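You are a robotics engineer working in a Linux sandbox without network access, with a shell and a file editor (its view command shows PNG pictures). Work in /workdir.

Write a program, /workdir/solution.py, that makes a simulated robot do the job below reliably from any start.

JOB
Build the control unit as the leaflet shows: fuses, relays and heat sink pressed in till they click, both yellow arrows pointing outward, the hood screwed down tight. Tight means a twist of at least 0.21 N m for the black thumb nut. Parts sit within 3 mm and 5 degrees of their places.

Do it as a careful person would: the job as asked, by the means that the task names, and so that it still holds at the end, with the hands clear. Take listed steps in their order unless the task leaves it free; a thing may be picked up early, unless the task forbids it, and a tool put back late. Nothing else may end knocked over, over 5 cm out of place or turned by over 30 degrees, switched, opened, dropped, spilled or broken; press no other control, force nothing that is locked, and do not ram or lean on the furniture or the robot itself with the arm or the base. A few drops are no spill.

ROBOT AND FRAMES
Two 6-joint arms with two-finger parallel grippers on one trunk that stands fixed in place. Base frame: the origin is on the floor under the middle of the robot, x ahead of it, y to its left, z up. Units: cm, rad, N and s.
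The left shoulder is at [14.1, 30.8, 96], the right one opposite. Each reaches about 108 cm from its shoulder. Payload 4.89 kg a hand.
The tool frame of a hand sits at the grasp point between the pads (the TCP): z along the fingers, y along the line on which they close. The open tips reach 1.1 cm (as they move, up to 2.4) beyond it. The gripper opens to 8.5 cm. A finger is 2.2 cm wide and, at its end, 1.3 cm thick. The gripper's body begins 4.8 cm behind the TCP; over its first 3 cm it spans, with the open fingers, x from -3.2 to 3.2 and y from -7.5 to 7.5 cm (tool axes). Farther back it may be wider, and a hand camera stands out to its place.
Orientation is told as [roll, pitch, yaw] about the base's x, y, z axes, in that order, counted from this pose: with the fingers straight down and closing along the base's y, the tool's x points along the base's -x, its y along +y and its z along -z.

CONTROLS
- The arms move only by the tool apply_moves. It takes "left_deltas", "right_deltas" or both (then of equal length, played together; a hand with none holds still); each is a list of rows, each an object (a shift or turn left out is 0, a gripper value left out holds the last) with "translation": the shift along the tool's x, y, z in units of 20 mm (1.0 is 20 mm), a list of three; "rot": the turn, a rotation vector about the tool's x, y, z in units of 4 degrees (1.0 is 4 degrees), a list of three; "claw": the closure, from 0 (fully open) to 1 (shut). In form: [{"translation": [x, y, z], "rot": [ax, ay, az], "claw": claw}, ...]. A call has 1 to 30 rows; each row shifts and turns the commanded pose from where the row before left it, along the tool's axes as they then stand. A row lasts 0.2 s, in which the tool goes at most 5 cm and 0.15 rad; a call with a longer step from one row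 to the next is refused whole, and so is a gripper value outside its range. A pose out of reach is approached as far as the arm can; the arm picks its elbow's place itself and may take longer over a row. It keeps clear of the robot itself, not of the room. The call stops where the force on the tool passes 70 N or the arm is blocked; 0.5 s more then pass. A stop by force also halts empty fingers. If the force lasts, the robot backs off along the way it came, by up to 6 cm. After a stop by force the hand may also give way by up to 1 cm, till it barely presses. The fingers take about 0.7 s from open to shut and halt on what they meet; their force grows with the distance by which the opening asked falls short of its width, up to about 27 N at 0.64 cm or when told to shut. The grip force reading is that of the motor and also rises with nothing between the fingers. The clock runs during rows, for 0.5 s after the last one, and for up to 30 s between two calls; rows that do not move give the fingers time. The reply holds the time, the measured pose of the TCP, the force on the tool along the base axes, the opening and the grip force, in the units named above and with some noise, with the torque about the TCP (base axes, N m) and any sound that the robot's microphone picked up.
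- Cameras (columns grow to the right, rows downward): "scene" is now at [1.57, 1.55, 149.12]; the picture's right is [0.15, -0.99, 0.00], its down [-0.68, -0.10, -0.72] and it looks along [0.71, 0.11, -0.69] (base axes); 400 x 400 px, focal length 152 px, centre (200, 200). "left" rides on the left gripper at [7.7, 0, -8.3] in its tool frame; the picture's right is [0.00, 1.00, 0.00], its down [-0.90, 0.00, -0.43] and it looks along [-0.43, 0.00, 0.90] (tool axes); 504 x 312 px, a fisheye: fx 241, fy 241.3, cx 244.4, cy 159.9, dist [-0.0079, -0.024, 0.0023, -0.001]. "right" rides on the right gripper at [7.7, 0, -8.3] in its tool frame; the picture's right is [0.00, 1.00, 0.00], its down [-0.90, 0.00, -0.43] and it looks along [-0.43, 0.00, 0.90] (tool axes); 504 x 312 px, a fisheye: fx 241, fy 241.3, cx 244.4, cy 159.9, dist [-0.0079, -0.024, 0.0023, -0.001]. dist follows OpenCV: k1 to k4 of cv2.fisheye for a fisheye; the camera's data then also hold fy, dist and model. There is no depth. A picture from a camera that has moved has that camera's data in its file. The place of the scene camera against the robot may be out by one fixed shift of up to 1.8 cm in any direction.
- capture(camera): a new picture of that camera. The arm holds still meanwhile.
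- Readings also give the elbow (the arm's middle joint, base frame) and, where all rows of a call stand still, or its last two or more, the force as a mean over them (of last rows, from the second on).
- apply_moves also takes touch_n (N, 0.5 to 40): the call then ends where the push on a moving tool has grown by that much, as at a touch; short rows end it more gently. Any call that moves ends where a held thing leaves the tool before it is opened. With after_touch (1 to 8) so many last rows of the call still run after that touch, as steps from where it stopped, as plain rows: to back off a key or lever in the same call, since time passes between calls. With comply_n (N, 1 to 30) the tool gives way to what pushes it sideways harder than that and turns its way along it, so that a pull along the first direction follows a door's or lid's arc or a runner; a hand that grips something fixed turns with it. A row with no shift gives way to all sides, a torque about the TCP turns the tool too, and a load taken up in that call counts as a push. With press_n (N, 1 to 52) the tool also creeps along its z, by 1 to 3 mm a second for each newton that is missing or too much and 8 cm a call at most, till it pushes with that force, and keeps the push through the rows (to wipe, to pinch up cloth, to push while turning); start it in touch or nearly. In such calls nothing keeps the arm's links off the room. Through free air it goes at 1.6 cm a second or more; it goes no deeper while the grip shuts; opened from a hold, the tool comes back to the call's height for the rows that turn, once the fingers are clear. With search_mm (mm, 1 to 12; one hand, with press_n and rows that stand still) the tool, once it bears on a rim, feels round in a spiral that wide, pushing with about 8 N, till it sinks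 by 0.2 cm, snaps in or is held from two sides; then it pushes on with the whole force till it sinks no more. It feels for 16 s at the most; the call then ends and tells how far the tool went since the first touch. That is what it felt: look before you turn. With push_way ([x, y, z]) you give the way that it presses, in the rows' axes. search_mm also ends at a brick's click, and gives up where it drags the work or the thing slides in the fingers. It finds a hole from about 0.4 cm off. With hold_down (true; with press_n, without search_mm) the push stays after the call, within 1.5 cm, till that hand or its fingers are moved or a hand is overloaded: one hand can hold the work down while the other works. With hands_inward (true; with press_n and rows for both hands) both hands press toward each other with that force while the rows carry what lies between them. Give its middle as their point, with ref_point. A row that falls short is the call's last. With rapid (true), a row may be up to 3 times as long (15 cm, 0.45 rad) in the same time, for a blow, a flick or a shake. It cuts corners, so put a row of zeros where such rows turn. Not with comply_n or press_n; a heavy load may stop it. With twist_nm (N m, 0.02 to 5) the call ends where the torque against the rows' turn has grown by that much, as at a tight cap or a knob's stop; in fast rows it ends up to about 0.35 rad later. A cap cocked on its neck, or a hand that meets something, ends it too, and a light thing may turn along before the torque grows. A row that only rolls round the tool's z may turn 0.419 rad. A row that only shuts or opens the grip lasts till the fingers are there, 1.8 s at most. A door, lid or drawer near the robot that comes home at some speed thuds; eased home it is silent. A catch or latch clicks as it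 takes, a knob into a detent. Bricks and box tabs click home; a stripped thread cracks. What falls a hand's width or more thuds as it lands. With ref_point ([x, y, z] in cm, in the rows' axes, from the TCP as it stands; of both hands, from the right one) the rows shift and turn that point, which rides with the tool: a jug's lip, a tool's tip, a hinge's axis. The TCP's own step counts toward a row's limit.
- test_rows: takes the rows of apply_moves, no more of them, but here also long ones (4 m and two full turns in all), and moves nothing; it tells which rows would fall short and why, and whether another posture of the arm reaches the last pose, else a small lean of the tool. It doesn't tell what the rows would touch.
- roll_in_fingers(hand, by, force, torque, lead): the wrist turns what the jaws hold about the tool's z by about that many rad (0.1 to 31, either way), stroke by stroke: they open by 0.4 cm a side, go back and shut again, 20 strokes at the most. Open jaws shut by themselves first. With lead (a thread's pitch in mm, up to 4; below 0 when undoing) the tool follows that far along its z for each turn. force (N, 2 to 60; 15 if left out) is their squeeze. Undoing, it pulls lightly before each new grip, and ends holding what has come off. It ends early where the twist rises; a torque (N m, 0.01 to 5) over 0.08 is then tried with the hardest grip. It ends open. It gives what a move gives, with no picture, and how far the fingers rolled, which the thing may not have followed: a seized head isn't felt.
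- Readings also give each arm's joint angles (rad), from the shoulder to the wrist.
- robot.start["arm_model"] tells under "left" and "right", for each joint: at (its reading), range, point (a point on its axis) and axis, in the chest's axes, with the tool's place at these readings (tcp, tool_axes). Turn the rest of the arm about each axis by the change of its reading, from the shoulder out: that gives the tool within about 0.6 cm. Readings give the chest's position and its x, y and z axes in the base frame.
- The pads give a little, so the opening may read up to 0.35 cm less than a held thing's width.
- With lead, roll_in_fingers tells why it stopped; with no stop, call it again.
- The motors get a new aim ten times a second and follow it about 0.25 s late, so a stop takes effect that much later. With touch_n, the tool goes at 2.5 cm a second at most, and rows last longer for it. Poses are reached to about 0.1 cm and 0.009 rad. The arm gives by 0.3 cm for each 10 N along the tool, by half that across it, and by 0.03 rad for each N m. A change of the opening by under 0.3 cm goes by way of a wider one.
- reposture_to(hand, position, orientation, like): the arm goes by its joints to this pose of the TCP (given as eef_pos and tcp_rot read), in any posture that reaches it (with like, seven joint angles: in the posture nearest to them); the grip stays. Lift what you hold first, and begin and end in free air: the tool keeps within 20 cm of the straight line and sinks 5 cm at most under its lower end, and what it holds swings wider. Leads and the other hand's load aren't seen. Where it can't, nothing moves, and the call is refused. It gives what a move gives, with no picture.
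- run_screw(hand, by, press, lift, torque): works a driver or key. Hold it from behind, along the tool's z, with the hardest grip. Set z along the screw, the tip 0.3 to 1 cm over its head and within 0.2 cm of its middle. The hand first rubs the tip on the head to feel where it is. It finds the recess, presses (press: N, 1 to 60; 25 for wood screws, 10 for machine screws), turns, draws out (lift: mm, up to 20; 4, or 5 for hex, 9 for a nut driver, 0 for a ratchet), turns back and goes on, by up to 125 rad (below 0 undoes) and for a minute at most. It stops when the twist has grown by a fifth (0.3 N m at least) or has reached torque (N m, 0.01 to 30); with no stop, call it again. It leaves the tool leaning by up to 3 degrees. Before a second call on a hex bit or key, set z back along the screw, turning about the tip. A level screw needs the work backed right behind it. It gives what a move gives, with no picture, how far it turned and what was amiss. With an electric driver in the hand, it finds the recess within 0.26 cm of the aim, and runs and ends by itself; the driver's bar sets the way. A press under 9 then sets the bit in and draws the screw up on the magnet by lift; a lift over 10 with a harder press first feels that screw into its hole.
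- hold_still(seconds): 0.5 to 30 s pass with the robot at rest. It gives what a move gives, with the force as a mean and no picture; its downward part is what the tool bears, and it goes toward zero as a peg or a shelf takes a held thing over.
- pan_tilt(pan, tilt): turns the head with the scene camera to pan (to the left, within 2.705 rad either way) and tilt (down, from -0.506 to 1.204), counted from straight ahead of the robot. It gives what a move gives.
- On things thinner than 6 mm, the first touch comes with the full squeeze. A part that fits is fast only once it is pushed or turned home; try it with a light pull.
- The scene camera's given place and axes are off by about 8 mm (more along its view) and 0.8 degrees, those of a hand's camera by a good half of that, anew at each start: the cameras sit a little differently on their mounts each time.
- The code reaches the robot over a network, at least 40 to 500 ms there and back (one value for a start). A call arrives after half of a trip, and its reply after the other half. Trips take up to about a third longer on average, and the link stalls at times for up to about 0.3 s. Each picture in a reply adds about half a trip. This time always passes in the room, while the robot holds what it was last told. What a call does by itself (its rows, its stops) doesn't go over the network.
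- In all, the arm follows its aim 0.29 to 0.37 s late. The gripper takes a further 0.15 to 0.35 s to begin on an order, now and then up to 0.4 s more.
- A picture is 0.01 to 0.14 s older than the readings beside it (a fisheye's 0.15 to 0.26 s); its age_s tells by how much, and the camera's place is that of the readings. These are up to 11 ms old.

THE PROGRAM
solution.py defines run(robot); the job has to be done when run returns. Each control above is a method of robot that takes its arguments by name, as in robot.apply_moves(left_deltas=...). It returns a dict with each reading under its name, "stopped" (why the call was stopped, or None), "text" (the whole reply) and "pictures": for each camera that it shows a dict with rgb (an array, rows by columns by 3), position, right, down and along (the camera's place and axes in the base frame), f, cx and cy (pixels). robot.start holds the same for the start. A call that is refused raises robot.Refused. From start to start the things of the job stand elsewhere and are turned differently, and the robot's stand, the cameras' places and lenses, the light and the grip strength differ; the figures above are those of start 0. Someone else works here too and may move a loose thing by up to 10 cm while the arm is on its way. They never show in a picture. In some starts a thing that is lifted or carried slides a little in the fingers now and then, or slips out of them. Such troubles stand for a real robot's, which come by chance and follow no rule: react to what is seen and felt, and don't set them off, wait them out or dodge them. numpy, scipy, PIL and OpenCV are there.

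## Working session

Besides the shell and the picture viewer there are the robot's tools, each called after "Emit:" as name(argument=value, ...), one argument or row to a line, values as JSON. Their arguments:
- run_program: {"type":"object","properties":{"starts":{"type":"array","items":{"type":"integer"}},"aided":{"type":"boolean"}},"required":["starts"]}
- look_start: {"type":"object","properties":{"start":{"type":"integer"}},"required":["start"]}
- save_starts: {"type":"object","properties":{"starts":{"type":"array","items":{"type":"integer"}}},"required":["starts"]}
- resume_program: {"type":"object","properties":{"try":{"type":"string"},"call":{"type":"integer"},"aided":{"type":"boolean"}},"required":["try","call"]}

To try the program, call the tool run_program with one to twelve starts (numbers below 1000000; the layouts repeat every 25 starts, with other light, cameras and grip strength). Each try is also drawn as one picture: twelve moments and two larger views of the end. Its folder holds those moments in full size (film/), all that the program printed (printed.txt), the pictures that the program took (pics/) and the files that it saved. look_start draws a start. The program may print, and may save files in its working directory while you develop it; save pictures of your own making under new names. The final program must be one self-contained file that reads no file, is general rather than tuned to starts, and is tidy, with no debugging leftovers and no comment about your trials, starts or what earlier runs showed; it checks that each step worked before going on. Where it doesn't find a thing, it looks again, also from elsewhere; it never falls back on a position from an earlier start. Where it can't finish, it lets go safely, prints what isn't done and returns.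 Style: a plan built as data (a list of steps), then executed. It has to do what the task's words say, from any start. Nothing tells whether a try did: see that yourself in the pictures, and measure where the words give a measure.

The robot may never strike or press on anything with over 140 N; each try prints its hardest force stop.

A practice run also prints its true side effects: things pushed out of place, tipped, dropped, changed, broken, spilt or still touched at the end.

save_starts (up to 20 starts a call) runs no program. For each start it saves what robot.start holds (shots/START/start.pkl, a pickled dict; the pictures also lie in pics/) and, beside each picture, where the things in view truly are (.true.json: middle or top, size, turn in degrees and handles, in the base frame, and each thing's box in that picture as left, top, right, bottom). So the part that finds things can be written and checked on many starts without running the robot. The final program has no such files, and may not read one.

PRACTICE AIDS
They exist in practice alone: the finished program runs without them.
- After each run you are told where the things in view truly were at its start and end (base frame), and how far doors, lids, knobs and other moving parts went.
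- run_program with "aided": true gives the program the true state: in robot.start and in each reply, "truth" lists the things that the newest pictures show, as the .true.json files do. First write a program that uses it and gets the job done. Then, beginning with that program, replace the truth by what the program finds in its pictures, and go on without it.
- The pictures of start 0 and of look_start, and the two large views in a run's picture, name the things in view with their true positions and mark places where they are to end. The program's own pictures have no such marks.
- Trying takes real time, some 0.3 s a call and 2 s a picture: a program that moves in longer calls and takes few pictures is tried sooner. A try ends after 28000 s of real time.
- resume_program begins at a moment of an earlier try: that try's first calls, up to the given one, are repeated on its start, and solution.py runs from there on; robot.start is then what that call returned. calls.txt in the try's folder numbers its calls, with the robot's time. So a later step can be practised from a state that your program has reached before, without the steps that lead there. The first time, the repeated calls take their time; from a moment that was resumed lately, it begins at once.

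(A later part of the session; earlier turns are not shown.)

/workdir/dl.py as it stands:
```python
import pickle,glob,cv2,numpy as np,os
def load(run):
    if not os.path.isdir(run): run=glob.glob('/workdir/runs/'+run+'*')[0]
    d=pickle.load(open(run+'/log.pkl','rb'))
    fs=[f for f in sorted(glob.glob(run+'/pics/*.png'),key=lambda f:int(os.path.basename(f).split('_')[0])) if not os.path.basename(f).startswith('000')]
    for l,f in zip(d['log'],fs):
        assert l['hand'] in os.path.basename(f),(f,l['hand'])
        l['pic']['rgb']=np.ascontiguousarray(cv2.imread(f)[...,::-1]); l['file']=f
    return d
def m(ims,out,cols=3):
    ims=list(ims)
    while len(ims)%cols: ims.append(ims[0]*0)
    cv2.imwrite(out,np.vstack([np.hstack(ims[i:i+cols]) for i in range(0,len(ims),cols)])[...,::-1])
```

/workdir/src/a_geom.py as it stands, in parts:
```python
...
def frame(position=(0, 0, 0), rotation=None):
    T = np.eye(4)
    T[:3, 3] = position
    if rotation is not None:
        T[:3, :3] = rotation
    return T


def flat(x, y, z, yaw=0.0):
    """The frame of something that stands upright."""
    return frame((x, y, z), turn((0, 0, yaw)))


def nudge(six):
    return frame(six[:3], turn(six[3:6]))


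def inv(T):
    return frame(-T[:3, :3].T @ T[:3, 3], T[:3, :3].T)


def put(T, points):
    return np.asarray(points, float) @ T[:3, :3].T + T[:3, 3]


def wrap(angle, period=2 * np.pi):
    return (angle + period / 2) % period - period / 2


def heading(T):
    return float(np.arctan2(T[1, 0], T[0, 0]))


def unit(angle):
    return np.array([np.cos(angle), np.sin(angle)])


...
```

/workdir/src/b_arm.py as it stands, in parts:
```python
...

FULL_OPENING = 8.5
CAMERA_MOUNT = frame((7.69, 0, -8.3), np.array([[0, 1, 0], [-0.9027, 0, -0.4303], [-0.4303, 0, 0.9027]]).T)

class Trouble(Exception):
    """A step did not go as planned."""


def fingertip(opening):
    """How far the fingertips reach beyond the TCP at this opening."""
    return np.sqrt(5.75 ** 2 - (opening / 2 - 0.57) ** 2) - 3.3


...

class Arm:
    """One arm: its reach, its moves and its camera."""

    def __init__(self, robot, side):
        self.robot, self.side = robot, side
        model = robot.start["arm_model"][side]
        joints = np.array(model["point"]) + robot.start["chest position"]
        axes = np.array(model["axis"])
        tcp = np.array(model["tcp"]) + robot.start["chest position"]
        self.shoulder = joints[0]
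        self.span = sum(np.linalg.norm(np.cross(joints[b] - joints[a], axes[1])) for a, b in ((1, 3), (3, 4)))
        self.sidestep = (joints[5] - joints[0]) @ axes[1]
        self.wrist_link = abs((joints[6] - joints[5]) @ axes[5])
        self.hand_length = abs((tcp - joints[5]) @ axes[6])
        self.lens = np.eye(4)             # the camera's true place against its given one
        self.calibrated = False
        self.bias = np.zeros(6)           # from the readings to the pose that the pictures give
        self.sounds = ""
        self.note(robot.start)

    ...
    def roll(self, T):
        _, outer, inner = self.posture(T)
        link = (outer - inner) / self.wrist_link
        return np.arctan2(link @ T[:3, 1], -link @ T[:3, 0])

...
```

View /tmp/a.png

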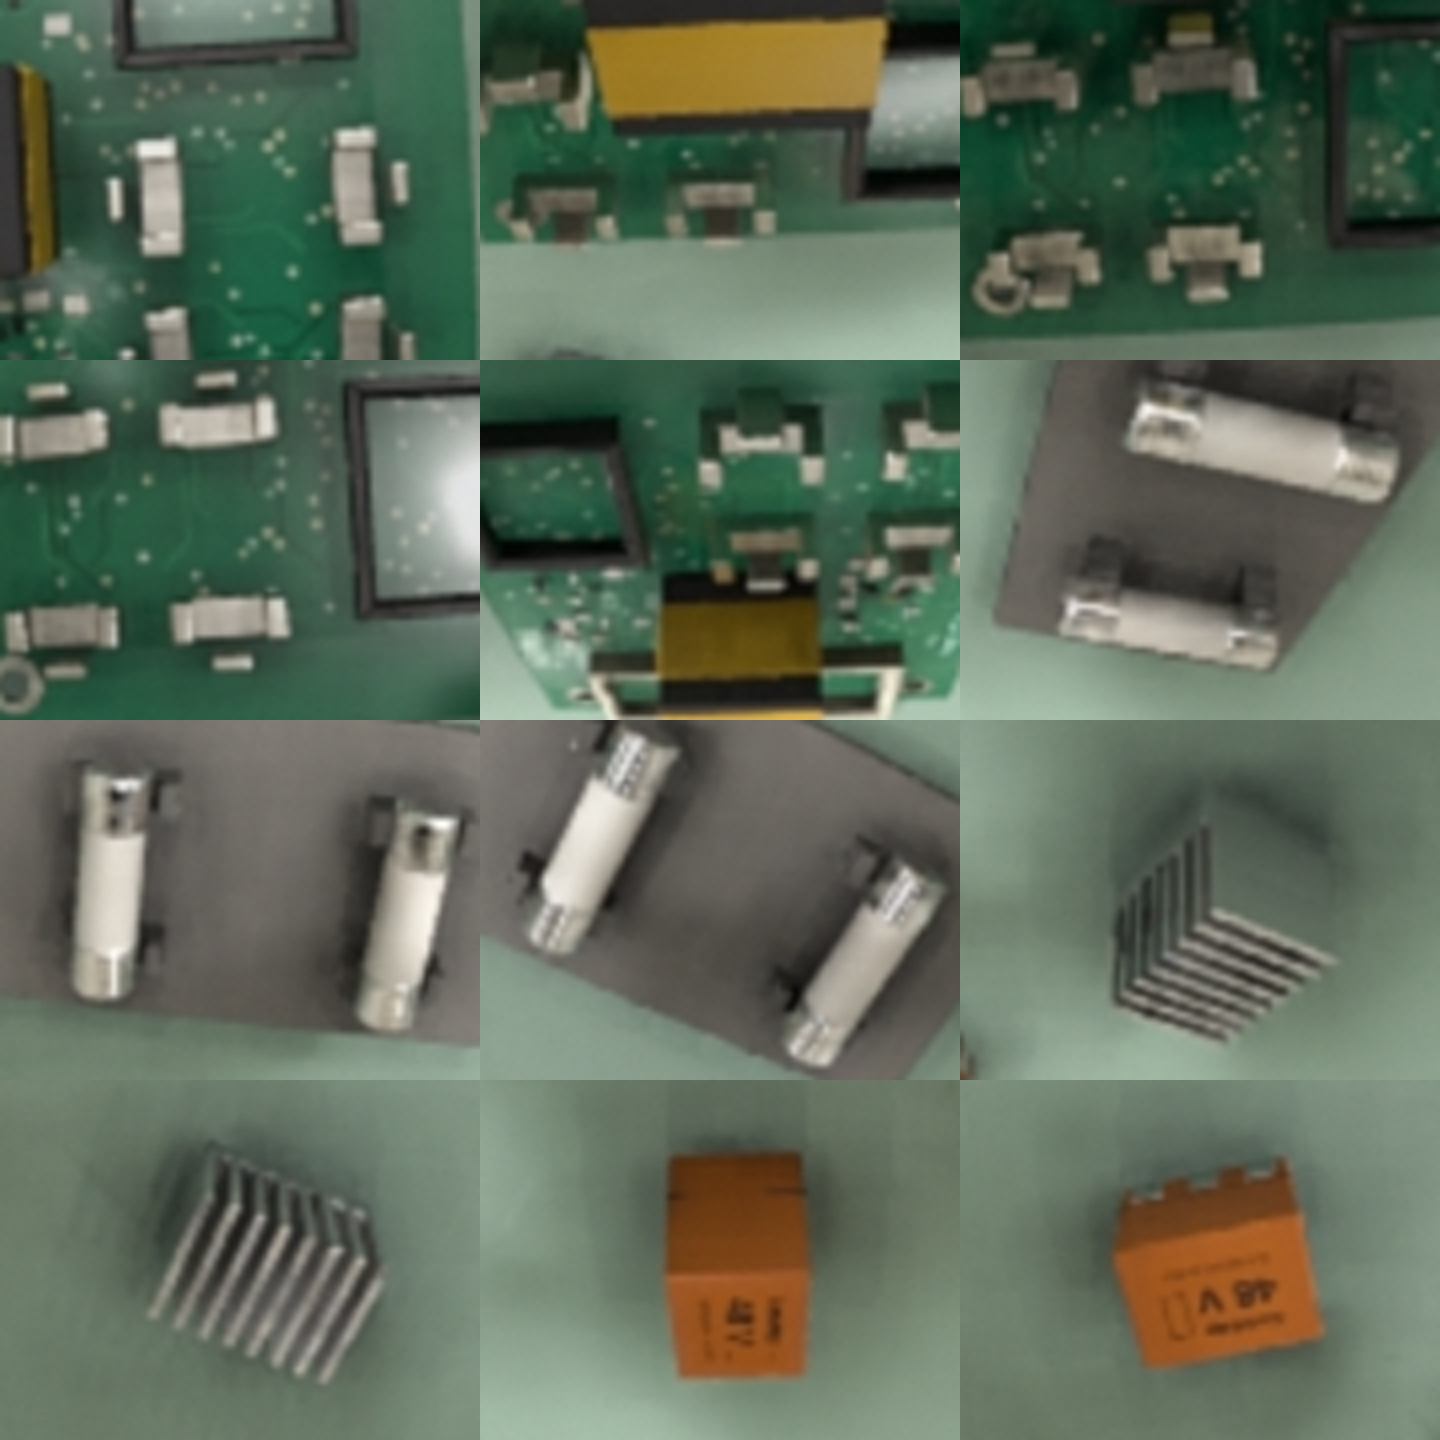

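```bash
cd /workdir && cat > src/b_shape.py <<'E'


# ---------------------------------------------------------------- shapes

class Shape:
    """The edges that a thing shows in a picture, and the convex solids that it fills."""

    FACES = 10

    def __init__(self, gap=0.15):
        self.gap = gap
        self.points, self.tangents = np.zeros((0, 3)), np.zeros((0, 3))
        self.tubes = []
        self.normals, self.offsets = np.zeros((0, self.FACES, 3)), np.zeros((0, self.FACES))
        self.balls = np.zeros((0, 4))

    def _edge(self, points, tangents):
        self.points = np.r_[self.points, points]
        self.tangents = np.r_[self.tangents, np.broadcast_to(tangents, points.shape)]
        return self

    def _spread(self, length):
        count = max(1, round(length / self.gap))
        trim = min(0.12, length / 4)
        return trim + (np.arange(count)[:, None] + 0.5) / count * (length - 2 * trim)

    def line(self, a, b):
        way = np.subtract(b, a, dtype=float)
        length = np.linalg.norm(way)
        return self._edge(a + self._spread(length) * way / length, way / length)

    def outline(self, *corners):
        for a, b in zip(corners, corners[1:] + corners[:1]):
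            self.line(a, b)
        return self

    def rect(self, x, y, size_x, size_y, z):
        return self.outline(*[(x + i * size_x / 2, y + j * size_y / 2, z) for i, j in CORNERS])

    def circle(self, middle, radius, axis=2):
        count = max(12, round(2 * np.pi * radius / self.gap))
        cos, sin = unit(np.arange(count)[:, None] * 2 * np.pi / count)
        u, v, _ = np.roll(np.eye(3), 2 - axis, axis=0)
        return self._edge(middle + radius * (cos * u + sin * v), cos * v - sin * u)

    def solid(self, normals, offsets):
        index = np.arange(self.FACES) % len(offsets)
        self.normals = np.r_[self.normals, [np.asarray(normals, float)[index]]]
        self.offsets = np.r_[self.offsets, [np.asarray(offsets, float)[index]]]
        return self

    def _fill(self, low, high):
        """Balls that stand for the block from low to high when it is the one that moves."""
        size = np.subtract(high, low)
        radius = np.clip(size.min() / 2, 0.3, 1.5)
        lines = [np.linspace(a + radius, b - radius, int(np.ceil((b - a) / radius / 1.2 - 0.7))) if b - a > 2.01 * radius
                 else [(a + b) / 2] for a, b in zip(low, high)]
        middles = np.stack(np.meshgrid(*lines), -1).reshape(-1, 3)
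        self.balls = np.r_[self.balls, np.c_[middles, np.full(len(middles), radius)]]

    def block(self, x, y, size_x, size_y, bottom, top):
        low, high = np.array([x - size_x / 2, y - size_y / 2, bottom]), np.array([x + size_x / 2, y + size_y / 2, top])
        self._fill(low, high)
        return self.solid(np.r_[np.eye(3), -np.eye(3)], np.r_[high, -low])

    def box(self, x, y, size_x, size_y, bottom, top):
        for i, j in CORNERS:
            self.line(*[(x + i * size_x / 2, y + j * size_y / 2, z) for z in (bottom, top)])
        return self.block(x, y, size_x, size_y, bottom, top).rect(x, y, size_x, size_y, top).rect(x, y, size_x, size_y, bottom)

    def rod(self, foot, radius, length, axis=2, rims=(0, 1)):
        foot = np.array(foot, float)
        u, v, w = np.roll(np.eye(3), 2 - axis, axis=0)
        cos, sin = unit(np.arange(8)[:, None] * np.pi / 4)
        normals = np.r_[cos * u + sin * v, [w, -w]]
        self._fill(foot - radius * (u + v), foot + radius * (u + v) + length * w)
        self.solid(normals, normals @ foot + np.r_[[0.92 * radius] * 8, length, 0])
        self.tubes.append((foot + self._spread(length) * w, w, radius))
        for rim in rims:
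            self.circle(foot + rim * length * w, radius, axis)
        return self

    def edges(self, eye):
        """Edge points and their directions, with the outlines that round parts have from eye."""
        points, tangents = [self.points], [self.tangents]
        for spine, axis, radius in self.tubes:
            way = eye - spine[0]
            way -= axis * (way @ axis)
            distance = max(np.linalg.norm(way), radius * 1.01)
            share = radius / distance
            for side in (-1, 1):
                points.append(spine + share * (share * way + side * np.sqrt(1 - share ** 2) * np.cross(axis, way)))
                tangents.append(np.broadcast_to(axis, spine.shape))
        return np.vstack(points), np.vstack(tangents)

    def _heights(self, points):
        return (self.normals.reshape(-1, 3) @ points.T).reshape(*self.offsets.shape, -1) - self.offsets[..., None]

    def hides(self, points, eye, grow=-0.01):
        """Which points lie behind a solid as seen from eye."""
        at_point, at_eye = self._heights(points) - grow, self._heights(eye[None]) - grow
        with np.errstate(divide="ignore", invalid="ignore"):
            crossing = at_point / (at_point - at_eye)
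        enter = np.where(at_point > 0, np.where(at_eye > 0, 2, crossing), 0).max(1)
        leave = np.where((at_eye > 0) & (at_point <= 0), crossing, 1).min(1)
        return (enter < leave).any(0)

    def distance(self, points):
        """A lower bound on each point's distance from the solids."""
        return self._heights(points).max(1).min(0)


CORNERS = ((-1, -1), (1, -1), (1, 1), (-1, 1))
FULL_OPENING = 8.5
CAMERA_MOUNT = frame((7.69, 0, -8.3), np.array([[0, 1, 0], [-0.9027, 0, -0.4303], [-0.4303, 0, 0.9027]]).T)


def fingertip(opening):
    """How far the fingertips reach beyond the TCP at this opening."""
    return np.sqrt(5.75 ** 2 - (opening / 2 - 0.57) ** 2) - 3.3


@functools.lru_cache(None)
def finger_shape(millimetres):
    """Pads, links and knuckles at an opening, in the tool frame."""
    opening = millimetres / 10
    tip, shape = fingertip(opening), Shape()
    for side in (-1, 1):
        shape.block(0, side * (opening / 2 + 0.5), 2.2, 1.0, tip - 4, tip)
        shape.block(0, side * (opening / 2 + 1.2), 1.8, 1.0, tip - 4, tip - 0.9)
        shape.block(0, side * (opening / 2 + 1.9), 3.9, 3.8, tip - 8, tip - 3.6)
        shape.block(0, side * (opening / 4 + 4.0), 2.6, 2.8, -8, tip - 4.4)
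    return shape.block(0, 0, 6.4, 7.6, -8, -4.8)


@functools.lru_cache(None)
def hand_balls(millimetres):
    """Balls (x, y, z, radius) that stand for the whole hand, in the tool frame."""
    wrist = [(0, 0, z, 4.2) for z in np.arange(-10, -29, -3.0)]
    camera = [(x, y, z, 2.4) for x, z in ((8.0, -9.5), (5.0, -11.5)) for y in (-1, 1)]
    return np.r_[finger_shape(millimetres).balls, wrist, camera]
E
sed -i '1i import functools\n' src/a_geom.py
git -C /workdir init -q 2>/dev/null; python3 - <<'E'
import re
s=open('/workdir/src/b_arm.py').read()
a=s.index('FULL_OPENING = 8.5'); b=s.index('class Trouble'); s=s[:a]+s[b:]
a=s.index('def fingertip'); b=s.index('class Arm'); s=s[:a]+s[b:]
open('/workdir/src/e_arm.py','w').write(s)
E
rm src/b_arm.py
cat > src/c_parts.py <<'E'


# ---------------------------------------------------------------- the things of the job

PLATE_TOP, SPACER_HEIGHT, BOARD_TOP, HOOD_TOP = 0.63, 1.2, 0.16, 5.76
STUDS = [(6.0 * i, 4.0 * j) for i, j in CORNERS]
PILLARS = [(-8.8, -4.4), (8.8, 4.4)]
RELAY_SOCKETS = [(-4.9, 2.0), (-4.9, -2.0)]
FUSE_CLIPS = [(3.6, -0.5), (3.6, -3.0)]
SINK_SOCKET, FAN_POCKET, INLET_POCKET = (3.4, 2.9), (-9.8, 0.0), (9.6, 0.0)


def socket(shape, place, size_x, size_y, bottom, top, wall=0.3):
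    x, y = place
    for side in (-1, 1):
        shape.block(x + side * (size_x - wall) / 2, y, wall, size_y, bottom, top)
        shape.block(x, y + side * (size_y - wall) / 2, size_x, wall, bottom, top)
    shape.rect(x, y, size_x, size_y, top).rect(x, y, size_x, size_y, bottom)
    for z in (bottom, top):
        shape.rect(x, y, size_x - 2 * wall, size_y - 2 * wall, z)


def chassis_shape():
    shape = Shape(0.3).block(0, 0, 22.5, 12.5, 0, PLATE_TOP).rect(0, 0, 22.5, 12.52, PLATE_TOP)
    shape.rect(0, 0, 8.03, 1.42, PLATE_TOP).rect(0, -5.79, 8.0, 0.95, PLATE_TOP)
    for x, y in STUDS:
        shape.rod((x, y, PLATE_TOP), 0.19, 2.1, rims=())
    for x, y in PILLARS:
        shape.rod((x, y, PLATE_TOP), 0.49, 5.52).rod((x, y, 6.15), 0.29, 1.65, rims=(1,))
    socket(shape, FAN_POCKET, 2.17, 5.66, PLATE_TOP, 1.72)
    socket(shape, INLET_POCKET, 2.62, 5.66, PLATE_TOP, 1.56)
    return shape


def board_shape():
    shape = Shape(0.2).block(0, 0, 14, 10, 0, BOARD_TOP).rect(0, 0, 14, 10, BOARD_TOP)
    shape.block(-0.6, 0, 2.2, 2.8, BOARD_TOP, 2.72).rect(-0.6, 0, 2.2, 2.8, 2.72)
    for x in (-1.26, 0.06):
        shape.line((x, -1.3, 2.72), (x, 1.3, 2.72))
    for x, y in STUDS:
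        shape.circle((x, y, BOARD_TOP), 0.47)
    for place in RELAY_SOCKETS:
        socket(shape, place, 3.5, 2.8, BOARD_TOP, 0.73)
    socket(shape, SINK_SOCKET, 3.68, 2.86, BOARD_TOP, 0.62)
    for x, y in FUSE_CLIPS:
        for side in (-1, 1):
            shape.block(x + side * 1.45, y, 0.6, 1.7, BOARD_TOP, 1.04)
    return shape


def fuse_shape():
    shape = Shape(0.12).rod((-1.9, 0, 0), 0.5, 3.8, axis=0)
    return shape.circle((-1, 0, 0), 0.51, axis=0).circle((1, 0, 0), 0.51, axis=0)


def sink_shape():
    shape = Shape(0.2).block(0, 0, 3.0, 2.2, 0, 2.45)
    for x in np.linspace(-1.41, 1.41, 8):
        shape.rect(x, 0, 0.18, 2.2, 2.45)
    for i, j in CORNERS:
        shape.line((i * 1.5, j * 1.1, 0), (i * 1.5, j * 1.1, 2.45))
    return shape


def arrowed_box(size_x, size_y, height, tail, point):
    return Shape().box(0, 0, size_x, size_y, 0, height).outline((tail, -0.71, height), (point, 0, height), (tail, 0.71, height))


def hood_shape():
    shape = Shape(0.3).block(0, 0, 22.55, 12.5, 0, HOOD_TOP).rect(0, 0, 22.55, 12.5, HOOD_TOP)
    for i, j in CORNERS:
        shape.line((i * 11.27, j * 6.25, 0), (i * 11.27, j * 6.25, HOOD_TOP))
    for side, (x, y) in zip((-1, 1), PILLARS):
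        shape.line((-11.27, side * 6.25, 0), (11.27, side * 6.25, 0))
        shape.circle((x, y, HOOD_TOP), 0.77).circle((x, y, HOOD_TOP), 0.37)
        shape.rod((side * 4.5, 0, HOOD_TOP), 0.56, 1.7, rims=()).block(side * 4.2, 0, 1.7, 1.1, 7.5, 9.1)
    return shape.rod((-3.3, 0, 8.57), 0.56, 6.6, axis=0, rims=())


def leaflet_shape():
    slope = np.array([0, -26.5, 13.4]) / 29.7
    shape = Shape(1.0).outline((-21, 0, 0.05), (21, 0, 0.05), (21, 13.4, 26.5), (-21, 13.4, 26.5))
    return shape.solid([slope, (1, 0, 0), (-1, 0, 0), (0, 1, 0), (0, 0, 1), (0, 0, -1)], [0, 21, 21, 19.3, 26.5, 0])


SHAPES = {
    "chassis": chassis_shape(),
    "board": board_shape(),
    "hood": hood_shape(),
    "leaflet": leaflet_shape(),
    "rest": Shape(0.3).block(0, 0, 6.1, 10, 0, 0.2).rect(0, 0, 6.1, 10, 0.2),
    "fuse": fuse_shape(),
    "sink": sink_shape(),
    "relay": Shape().box(0, 0, 2.77, 2.08, 0, 2.44),
    "inlet": arrowed_box(1.96, 4.92, 3.21, -0.3, 0.77),
    "fan": arrowed_box(1.47, 4.95, 4.96, -0.53, 0.62),
    "spacer": Shape(0.1).rod((0, 0, 0), 0.59, SPACER_HEIGHT).circle((0, 0, SPACER_HEIGHT), 0.24),
    "nut": Shape().rod((0, 0, 0.7), 1.37, 1.17).rod((0, 0, 0), 0.76, 0.7, rims=(0,)).circle((0, 0, 1.87), 0.31),
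}

# The smallest turn about the vertical after which a thing looks the same; 0 for round ones.
PERIOD = {"hood": np.pi, "rest": np.pi, "fuse": np.pi, "sink": np.pi, "relay": np.pi, "spacer": 0.0, "nut": 0.0}


class Thing:
    def __init__(self, kind, pose):
        self.kind, self.pose, self.shape = kind, pose, SHAPES[kind]
        self.period = PERIOD.get(kind, 2 * np.pi)
        self.fitted = False

    @property
    def place(self):
        return self.pose[:3, 3]
E
cat > src/d_vision.py <<'E'


# ---------------------------------------------------------------- pictures

def camera_frame(picture):
    u, _, v = np.linalg.svd(np.array([picture["right"], picture["down"], picture["along"]]).T)
    return frame(picture["position"], u @ v)


def sample(image, uv):
    uv = uv.astype(np.float32)
    return cv2.remap(image, uv[..., 0], uv[..., 1], cv2.INTER_LINEAR)


class View:
    """A picture of a hand camera, with the hand's pose and opening when it was taken."""

    def __init__(self, arm, picture):
        self.arm, self.data, self.opening = arm, picture, arm.opening
        self.given = camera_frame(picture)
        self.tool = self.given @ inv(CAMERA_MOUNT)
        self.image = cv2.GaussianBlur(np.asarray(picture["rgb"], np.float32), (0, 0), 0.6)
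        self.centre = np.array([picture["cx"], picture["cy"]])
        self.focus = np.array([picture["f"], picture["fy"]])

    @property
    def camera(self):
        return self.given @ self.arm.lens

    def _stretch(self, angle):
        return np.polyval([*self.data["dist"][::-1], 1], angle ** 2)

    def project(self, points, camera=None):
        q = put(inv(self.camera if camera is None else camera), points)
        off_axis = np.maximum(np.hypot(q[..., 0], q[..., 1]), 1e-9)
        angle = np.minimum(np.arctan2(off_axis, q[..., 2]), 1.5)
        return self.centre + self.focus * q[..., :2] * (angle * self._stretch(angle) / off_axis)[..., None]

    def rays(self, uv):
        plane = (np.asarray(uv, float) - self.centre) / self.focus
        angle = bent = np.maximum(np.linalg.norm(plane, axis=-1, keepdims=True), 1e-9)
        for _ in range(6):
            angle = bent / self._stretch(angle)
        return np.concatenate([plane * np.sin(angle) / bent, np.cos(angle)], -1) @ self.camera[:3, :3].T

    def on_level(self, uv, z):
        rays, eye = self.rays(uv), self.camera[:3, 3]
        return eye + rays * (z - eye[2]) / np.minimum(rays[..., 2:], -1e-3)

    def scale(self, point):
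        """Pixels to the cm at that point."""
        return self.focus[0] / np.linalg.norm(point - self.camera[:3, 3])

    def inside(self, uv):
        return (np.linalg.norm(uv - self.centre, axis=-1) < 232) & (uv[..., 1] > 4) & (uv[..., 1] < len(self.image) - 6)

    def hidden(self, points, others, grow=0.15):
        """Which points the fingers or other things cover."""
        covered = np.zeros(len(points), bool)
        fingers = finger_shape(round(self.opening * 10))
        for shape, pose in [(fingers, self.tool)] + [(thing.shape, thing.pose) for thing in others]:
            back = inv(pose)
            covered |= shape.hides(put(back, points), put(back, self.camera[:3, 3]), grow if shape is fingers else -0.02)
        return covered

    def grid(self, step):
        rows, columns = self.image.shape[:2]
        return np.stack(np.meshgrid(np.arange(0, columns, step), np.arange(0, rows, step)), -1) + (step - 1) / 2

    def enlarge(self, mask):
        return cv2.resize(mask.astype(np.uint8), self.image.shape[1::-1], interpolation=cv2.INTER_NEAREST) > 0

    @functools.cached_property
    def directions(self):
        """For each pixel, the doubled angle of the colour gradient, scaled by how surely there is an edge."""
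        gx, gy = (cv2.Sobel(self.image, cv2.CV_32F, i, 1 - i, scale=1 / 8) for i in (1, 0))
        xx, yy, xy = (gx * gx).sum(2), (gy * gy).sum(2), (gx * gy).sum(2)
        floor = cv2.GaussianBlur(xx + yy, (0, 0), 2.0) * 0.5 + 20
        return np.dstack([xx - yy, 2 * xy]) / (xx + yy + floor)[..., None]

    def edge_offsets(self, uv, normals, reach):
        """How far along each normal the nearest clear edge lies, and how much to trust it."""
        steps = np.arange(-reach - 1, reach + 1.01, 0.5)
        line = uv[:, None] + normals[:, None] * steps[:, None]
        profile = sum(sample(self.image, line + side * normals[:, None, ::-1] * (1, -1)) for side in (-0.7, 0, 0.7)) / 3
        slope = np.linalg.norm(profile[:, 2:] - profile[:, :-2], axis=2)
        before, peak, after, steps = slope[:, :-2], slope[:, 1:-1], slope[:, 2:], steps[2:-2]
        merit = np.where((peak >= before) & (peak > after), peak * np.exp(-0.5 * (steps / (0.6 * reach)) ** 2), 0)
        best = np.arange(len(uv)), merit.argmax(1)
        before, peak, after = before[best], peak[best], after[best]
        offsets = steps[best[1]] + 0.25 * (before - after) / np.minimum(before - 2 * peak + after, -1e-6)
        found = merit[best] > 0
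        return np.where(found, offsets, 0), np.clip((peak - 3) / 15, 0, 1) * found


def visible_edges(shape, pose, view, others=(), spacing=0.0):
    """The shape's edge points that this view shows, with their pixels and normals in the picture."""
    eye = put(inv(pose), view.camera[:3, 3])
    stride = max(1, int(spacing / shape.gap / view.scale(pose[:3, 3])))
    points, tangents = (part[::stride] for part in shape.edges(eye))
    uv = view.project(put(pose, points))
    along = view.project(put(pose, points + 0.01 * tangents)) - uv
    length = np.linalg.norm(along, axis=1)
    keep = view.inside(uv) & (length > 0.0025 * view.scale(pose[:3, 3]))
    if keep.any():
        keep[keep] = ~shape.hides(points[keep], eye) & ~view.hidden(put(pose, points[keep]), others)
    return points[keep], uv[keep], along[keep, ::-1] * (1, -1) / length[keep, None]


def scan(shape, poses, views, reach, others=(), ways=((1, 0, 0), (0, 1, 0))):
    """Of these poses, each shifted by up to reach along two ways, the one whose edges match best, and that match."""
    scale = max(view.scale(poses[0][:3, 3]) for view in views)
    count = min(int(reach * scale + 0.99), 16)
    steps = np.arange(-count, count + 1) * reach / max(count, 1)
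    shifts = np.stack(np.meshgrid(steps, steps), -1).reshape(-1, 2)
    ways = np.asarray(ways, float)
    best = -1.0, poses[0]
    for pose in poses:
        total, seen = np.zeros(len(shifts)), 6
        for view in views:
            points, uv, normals = visible_edges(shape, pose, view, others, spacing=2.5)
            if len(points):
                drift = np.stack([view.project(put(pose, points) + 0.1 * way) - uv for way in ways]) * 10
                field = sample(view.directions, uv + np.tensordot(shifts, drift, 1))
                doubled = np.c_[normals[:, 0] ** 2 - normals[:, 1] ** 2, 2 * normals[:, 0] * normals[:, 1]]
                total += field.reshape(len(shifts), -1) @ doubled.ravel()
                seen += len(points)
        if total.max() / seen > best[0]:
            best = total.max() / seen, frame(shifts[total.argmax()] @ ways) @ pose
    return best[1], best[0]


def match(shape, pose, views, others=()):
    return scan(shape, [pose], views, 0, others)[1]


def solve(shape, views, model, spread, others=(), reaches=(3, 2, 1.5)):
    """The parameters that lay the shape's edges on the pictures' edges.

    model(x, view) gives the thing's pose and the camera's; spread is how far each parameter may be from zero.
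    """
    spread = np.asarray(spread, float)
    x, free = np.zeros(len(spread)), np.flatnonzero(spread)
    prior = spread[free] ** -2
    for reach in reaches:
        misses, slopes, trusts = [np.zeros(0)], [np.zeros((0, len(free)))], [np.zeros(0)]
        for view in views:
            pose, camera = model(x, view)
            points, uv, normals = visible_edges(shape, view.camera @ inv(camera) @ pose, view, others)
            if len(points):
                offsets, trust = view.edge_offsets(uv, normals, reach)
                varied = [model(x + 1e-4 * np.eye(len(x))[i], view) for i in free]
                slopes.append(np.stack([((view.project(put(T, points), C) - uv) * normals).sum(1) for T, C in varied], 1) / 1e-4)
                misses.append(-offsets)
                trusts.append(trust)
        miss, slope, trust = np.concatenate(misses), np.vstack(slopes), np.concatenate(trusts)
        step = np.zeros(len(free))
        for _ in range(10):
            weight = trust / (1 + ((miss + slope @ step) / max(0.35, reach / 5)) ** 2) ** 1.5 / 0.5 ** 2
            step = -np.linalg.solve(slope.T @ (slope * weight[:, None]) + np.diag(prior), slope.T @ (weight * miss) + prior * x[free])
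        x[free] += step
    return x


def refine(shape, pose, views, spread, others=(), about=None):
    """The pose fitted to the pictures; spread holds for shifts and turns along the axes of the frame about."""
    about = pose if about is None else about
    rest = inv(about) @ pose
    return about @ nudge(solve(shape, views, lambda x, view: (about @ nudge(x) @ rest, view.camera), spread, others)) @ rest
E
cat > tl.py <<'E'
import glob,pickle,json,sys,time
for f in sorted(glob.glob('/workdir/src/*.py')): exec(compile(open(f).read(),f,'exec'))
from dl import load,m
np.set_printoptions(precision=3,suppress=True,linewidth=200)
class FakeArm:
    def __init__(s,lens=None): s.lens=np.eye(4) if lens is None else nudge(np.array(lens)); s.opening=8.5
def mkview(l,arms):
    a=arms[l['hand']]; a.opening=l['last'][l['hand']+'_gripper_width']; v=View(a,l['pic']); v.log=l; return v
NAMES={'board':'control board','spacer':'white spacer','fan':'cooling fan','inlet':'mains inlet','hood':'clear hood','fuse':'cartridge fuse','relay':'plug-in relay','sink':'heat sink','nut':'black thumb nut','rest':'fuse rest','chassis':'steel chassis','leaflet':'leaflet'}
KIND={v:k for k,v in NAMES.items()}
def truthing(t):
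    k=KIND.get(t['name'])
    if not k: return None
    T=flat(*t['centre'][:2],t['centre'][2] if k=='fuse' else t['foot_top_z'][0],np.radians(t['yaw']))
    if k=='leaflet': T=T@flat(0,-9.65,0)
    return Thing(k,T)
def draw(view,things,size=None,S=500,others=(),at=None):
    uvs=[visible_edges(t.shape,t.pose,view,[o for o in others if o is not t])[1] for t in things]; uv=np.vstack(uvs+[np.zeros((0,2))])
    if at is not None: c=np.array(at); h=size
    elif len(uv): c=(uv.min(0)+uv.max(0))/2; h=size or (np.ptp(uv,axis=0).max()/2+8)
    else: c=view.centre; h=160
    f=S/(2*h); M=np.array([[f,0,S/2-f*c[0]],[0,f,S/2-f*c[1]]])
    im=cv2.warpAffine(view.data['rgb'],M,(S,S),flags=cv2.INTER_CUBIC)
    for k,uv in enumerate(uvs):
        for a in uv@M[:,:2].T+M[:,2]: cv2.circle(im,tuple(map(int,np.round(a))),1,[(255,0,0),(0,255,255),(255,0,255)][k%3],-1)
    return im
E
cat > t1.py <<'E'
from tl import *
ims=[]
for run in ('009_start7','009_start2'):
    L=load(run)['log']; arms={'left':FakeArm(),'right':FakeArm()}
    V=[mkview(l,arms) for l in L]
    C=[v for v in V if v.log['tag']=='calib']; arm=C[0].arm
    ch=[truthing(t) for t in C[0].log['truth'] if 'chassis' in t['name']][0]
    t0=time.time()
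    pose,sc=scan(ch.shape,[ch.pose@flat(0,0,0,a) for a in np.arange(-.06,.061,.015)],C,1.5); print(sc,time.time()-t0)
    for reaches in ((12,10,8,6,4),(3,2,1.5)):
        x=solve(ch.shape,C,lambda x,v:(pose@nudge(np.r_[x[6:9],0,0,x[9]]),v.camera@nudge(x[:6])),[.6]*3+[.012]*3+[1,1,1,.03],reaches=reaches)
        arm.lens=arm.lens@nudge(x[:6]); pose=pose@nudge(np.r_[x[6:9],0,0,x[9]]); print(x,pose[:3,3],np.degrees(heading(pose)),[round(match(ch.shape,pose,[v]),2) for v in C],time.time()-t0)
    ch.pose=pose
    ims+=[draw(v,[ch]) for v in C[:3]]
    for v in V:
        if v.log['tag'].startswith('near') and v.arm is arm:
            T=[truthing(t) for t in v.log['truth'] if t['name']==v.log['tag'][5:]]
            T=[t for t in T if t]
            if not T: continue
            t=min(T,key=lambda t:np.linalg.norm(v.project(t.place)-v.centre)); t0=time.time()
            turns=np.arange(0,t.period+1e-6,.05)
            p,sc=scan(t.shape,[frame((.4,-.3,0))@t.pose@flat(0,0,0,a+.02) for a in turns],[v],1.)
            p=refine(t.shape,p,[v],[.3,.3,0,0,0,.1 if t.period else 0])
            print(t.kind,round(sc,2),round(match(t.shape,p,[v]),2),p[:2,3]-t.place[:2],np.degrees(wrap(heading(p)-heading(t.pose),t.period or 1e-9)).round(1),round(time.time()-t0,2))
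            t.pose=p
            if t.kind in('leaflet','rest','fan','sink','fuse','board'): ims.append(draw(v,[t]))
m(ims[:16],'/tmp/a.png',4)
E
python3 t1.py
```

```text
0.25367489462086174 3.663743257522583
[ 0.398 -0.356  0.689  0.     0.007 -0.006 -0.265 -0.262  0.007 -0.014] [74.715 20.98  74.007] -89.96993089362269 [np.float64(0.65), np.float64(0.59), np.float64(0.63), np.float64(0.66), np.float64(0.65), np.float64(0.63)] 4.541861534118652
[-0.053 -0.029 -0.021 -0.001  0.002 -0.004 -0.     0.003  0.029  0.004] [74.718 20.98  74.036] -89.74165520741663 [np.float64(0.65), np.float64(0.58), np.float64(0.63), np.float64(0.66), np.float64(0.65), np.float64(0.63)] 4.98112678527832
relay 0.64 0.64 [-0.031  0.   ] 0.5 0.44
sink 0.5 0.48 [0.276 0.021] -0.2 0.56
relay 0.59 0.6 [0.012 0.003] 2.1 0.47
board 0.63 0.67 [-0.    -0.023] 0.3 4.58
spacer 0.5 0.51 [-0.029 -0.046] 0.0 0.03
spacer 0.57 0.59 [-0.032 -0.064] -0.0 0.03
fuse 0.43 0.43 [ 0.051 -0.01 ] -0.3 0.31
rest 0.56 0.61 [-0.007  0.044] -0.2 0.24
fuse 0.42 0.42 [-0.044 -0.07 ] -0.3 0.4
inlet 0.62 0.62 [0.012 0.003] 0.6 0.79
spacer 0.45 0.46 [ 0.042 -0.079] -0.0 0.03
spacer 0.5 0.5 [-0.022 -0.025] 0.0 0.03
nut 0.66 0.67 [-0.008 -0.045] 0.0 0.03
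fan 0.7 0.71 [ 0.062 -0.034] -179.8 0.83
hood 0.56 0.64 [-0.082  0.013] 0.5 0.79
nut 0.67 0.68 [-0.024 -0.043] 0.0 0.04
0.3349239883862108 3.281259298324585
[-0.155 -0.309 -0.154 -0.     0.    -0.    -0.332 -0.109  0.107 -0.003] [ 73.363 -38.43   74.107] -45.17850537254336 [np.float64(0.64), np.float64(0.59), np.float64(0.65), np.float64(0.65), np.float64(0.68), np.float64(0.65)] 4.087212562561035
[-0.011 -0.012 -0.013 -0.001  0.    -0.    -0.002 -0.     0.01   0.   ] [ 73.361 -38.428  74.118] -45.162195276059876 [np.float64(0.64), np.float64(0.59), np.float64(0.65), np.float64(0.65), np.float64(0.68), np.float64(0.65)] 4.452456474304199
relay 0.6 0.61 [0.121 0.015] 0.7 0.31
leaflet 0.64 0.68 [ 0.357 -0.061] -0.5 0.32
spacer 0.5 0.5 [ 0.043 -0.035] -0.0 0.04
fuse 0.45 0.46 [ 0.127 -0.019] 0.0 0.32
rest 0.51 0.51 [0.201 0.092] 0.2 0.25
fuse 0.44 0.46 [ 0.11  -0.028] -0.5 0.32
spacer 0.56 0.56 [ 0.041 -0.017] 0.0 0.03
board 0.59 0.59 [ 0.032 -0.063] -0.6 3.94
relay 0.6 0.61 [0.128 0.007] -0.8 0.4
sink 0.5 0.56 [0.109 0.013] 0.2 0.53
fan 0.56 0.56 [ 0.157 -0.018] 179.6 1.1
hood 0.44 0.47 [ 0.178 -0.069] 0.1 0.86
spacer 0.46 0.48 [ 0.016 -0.069] 0.0 0.04
inlet 0.67 0.7 [ 0.075 -0.004] 0.3 0.97
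spacer 0.42 0.44 [0.062 0.005] 0.0 0.03
nut 0.64 0.66 [ 0.103 -0.052] 0.0 0.04
nut 0.68 0.7 [ 0.17  -0.106] 0.0 0.04
```

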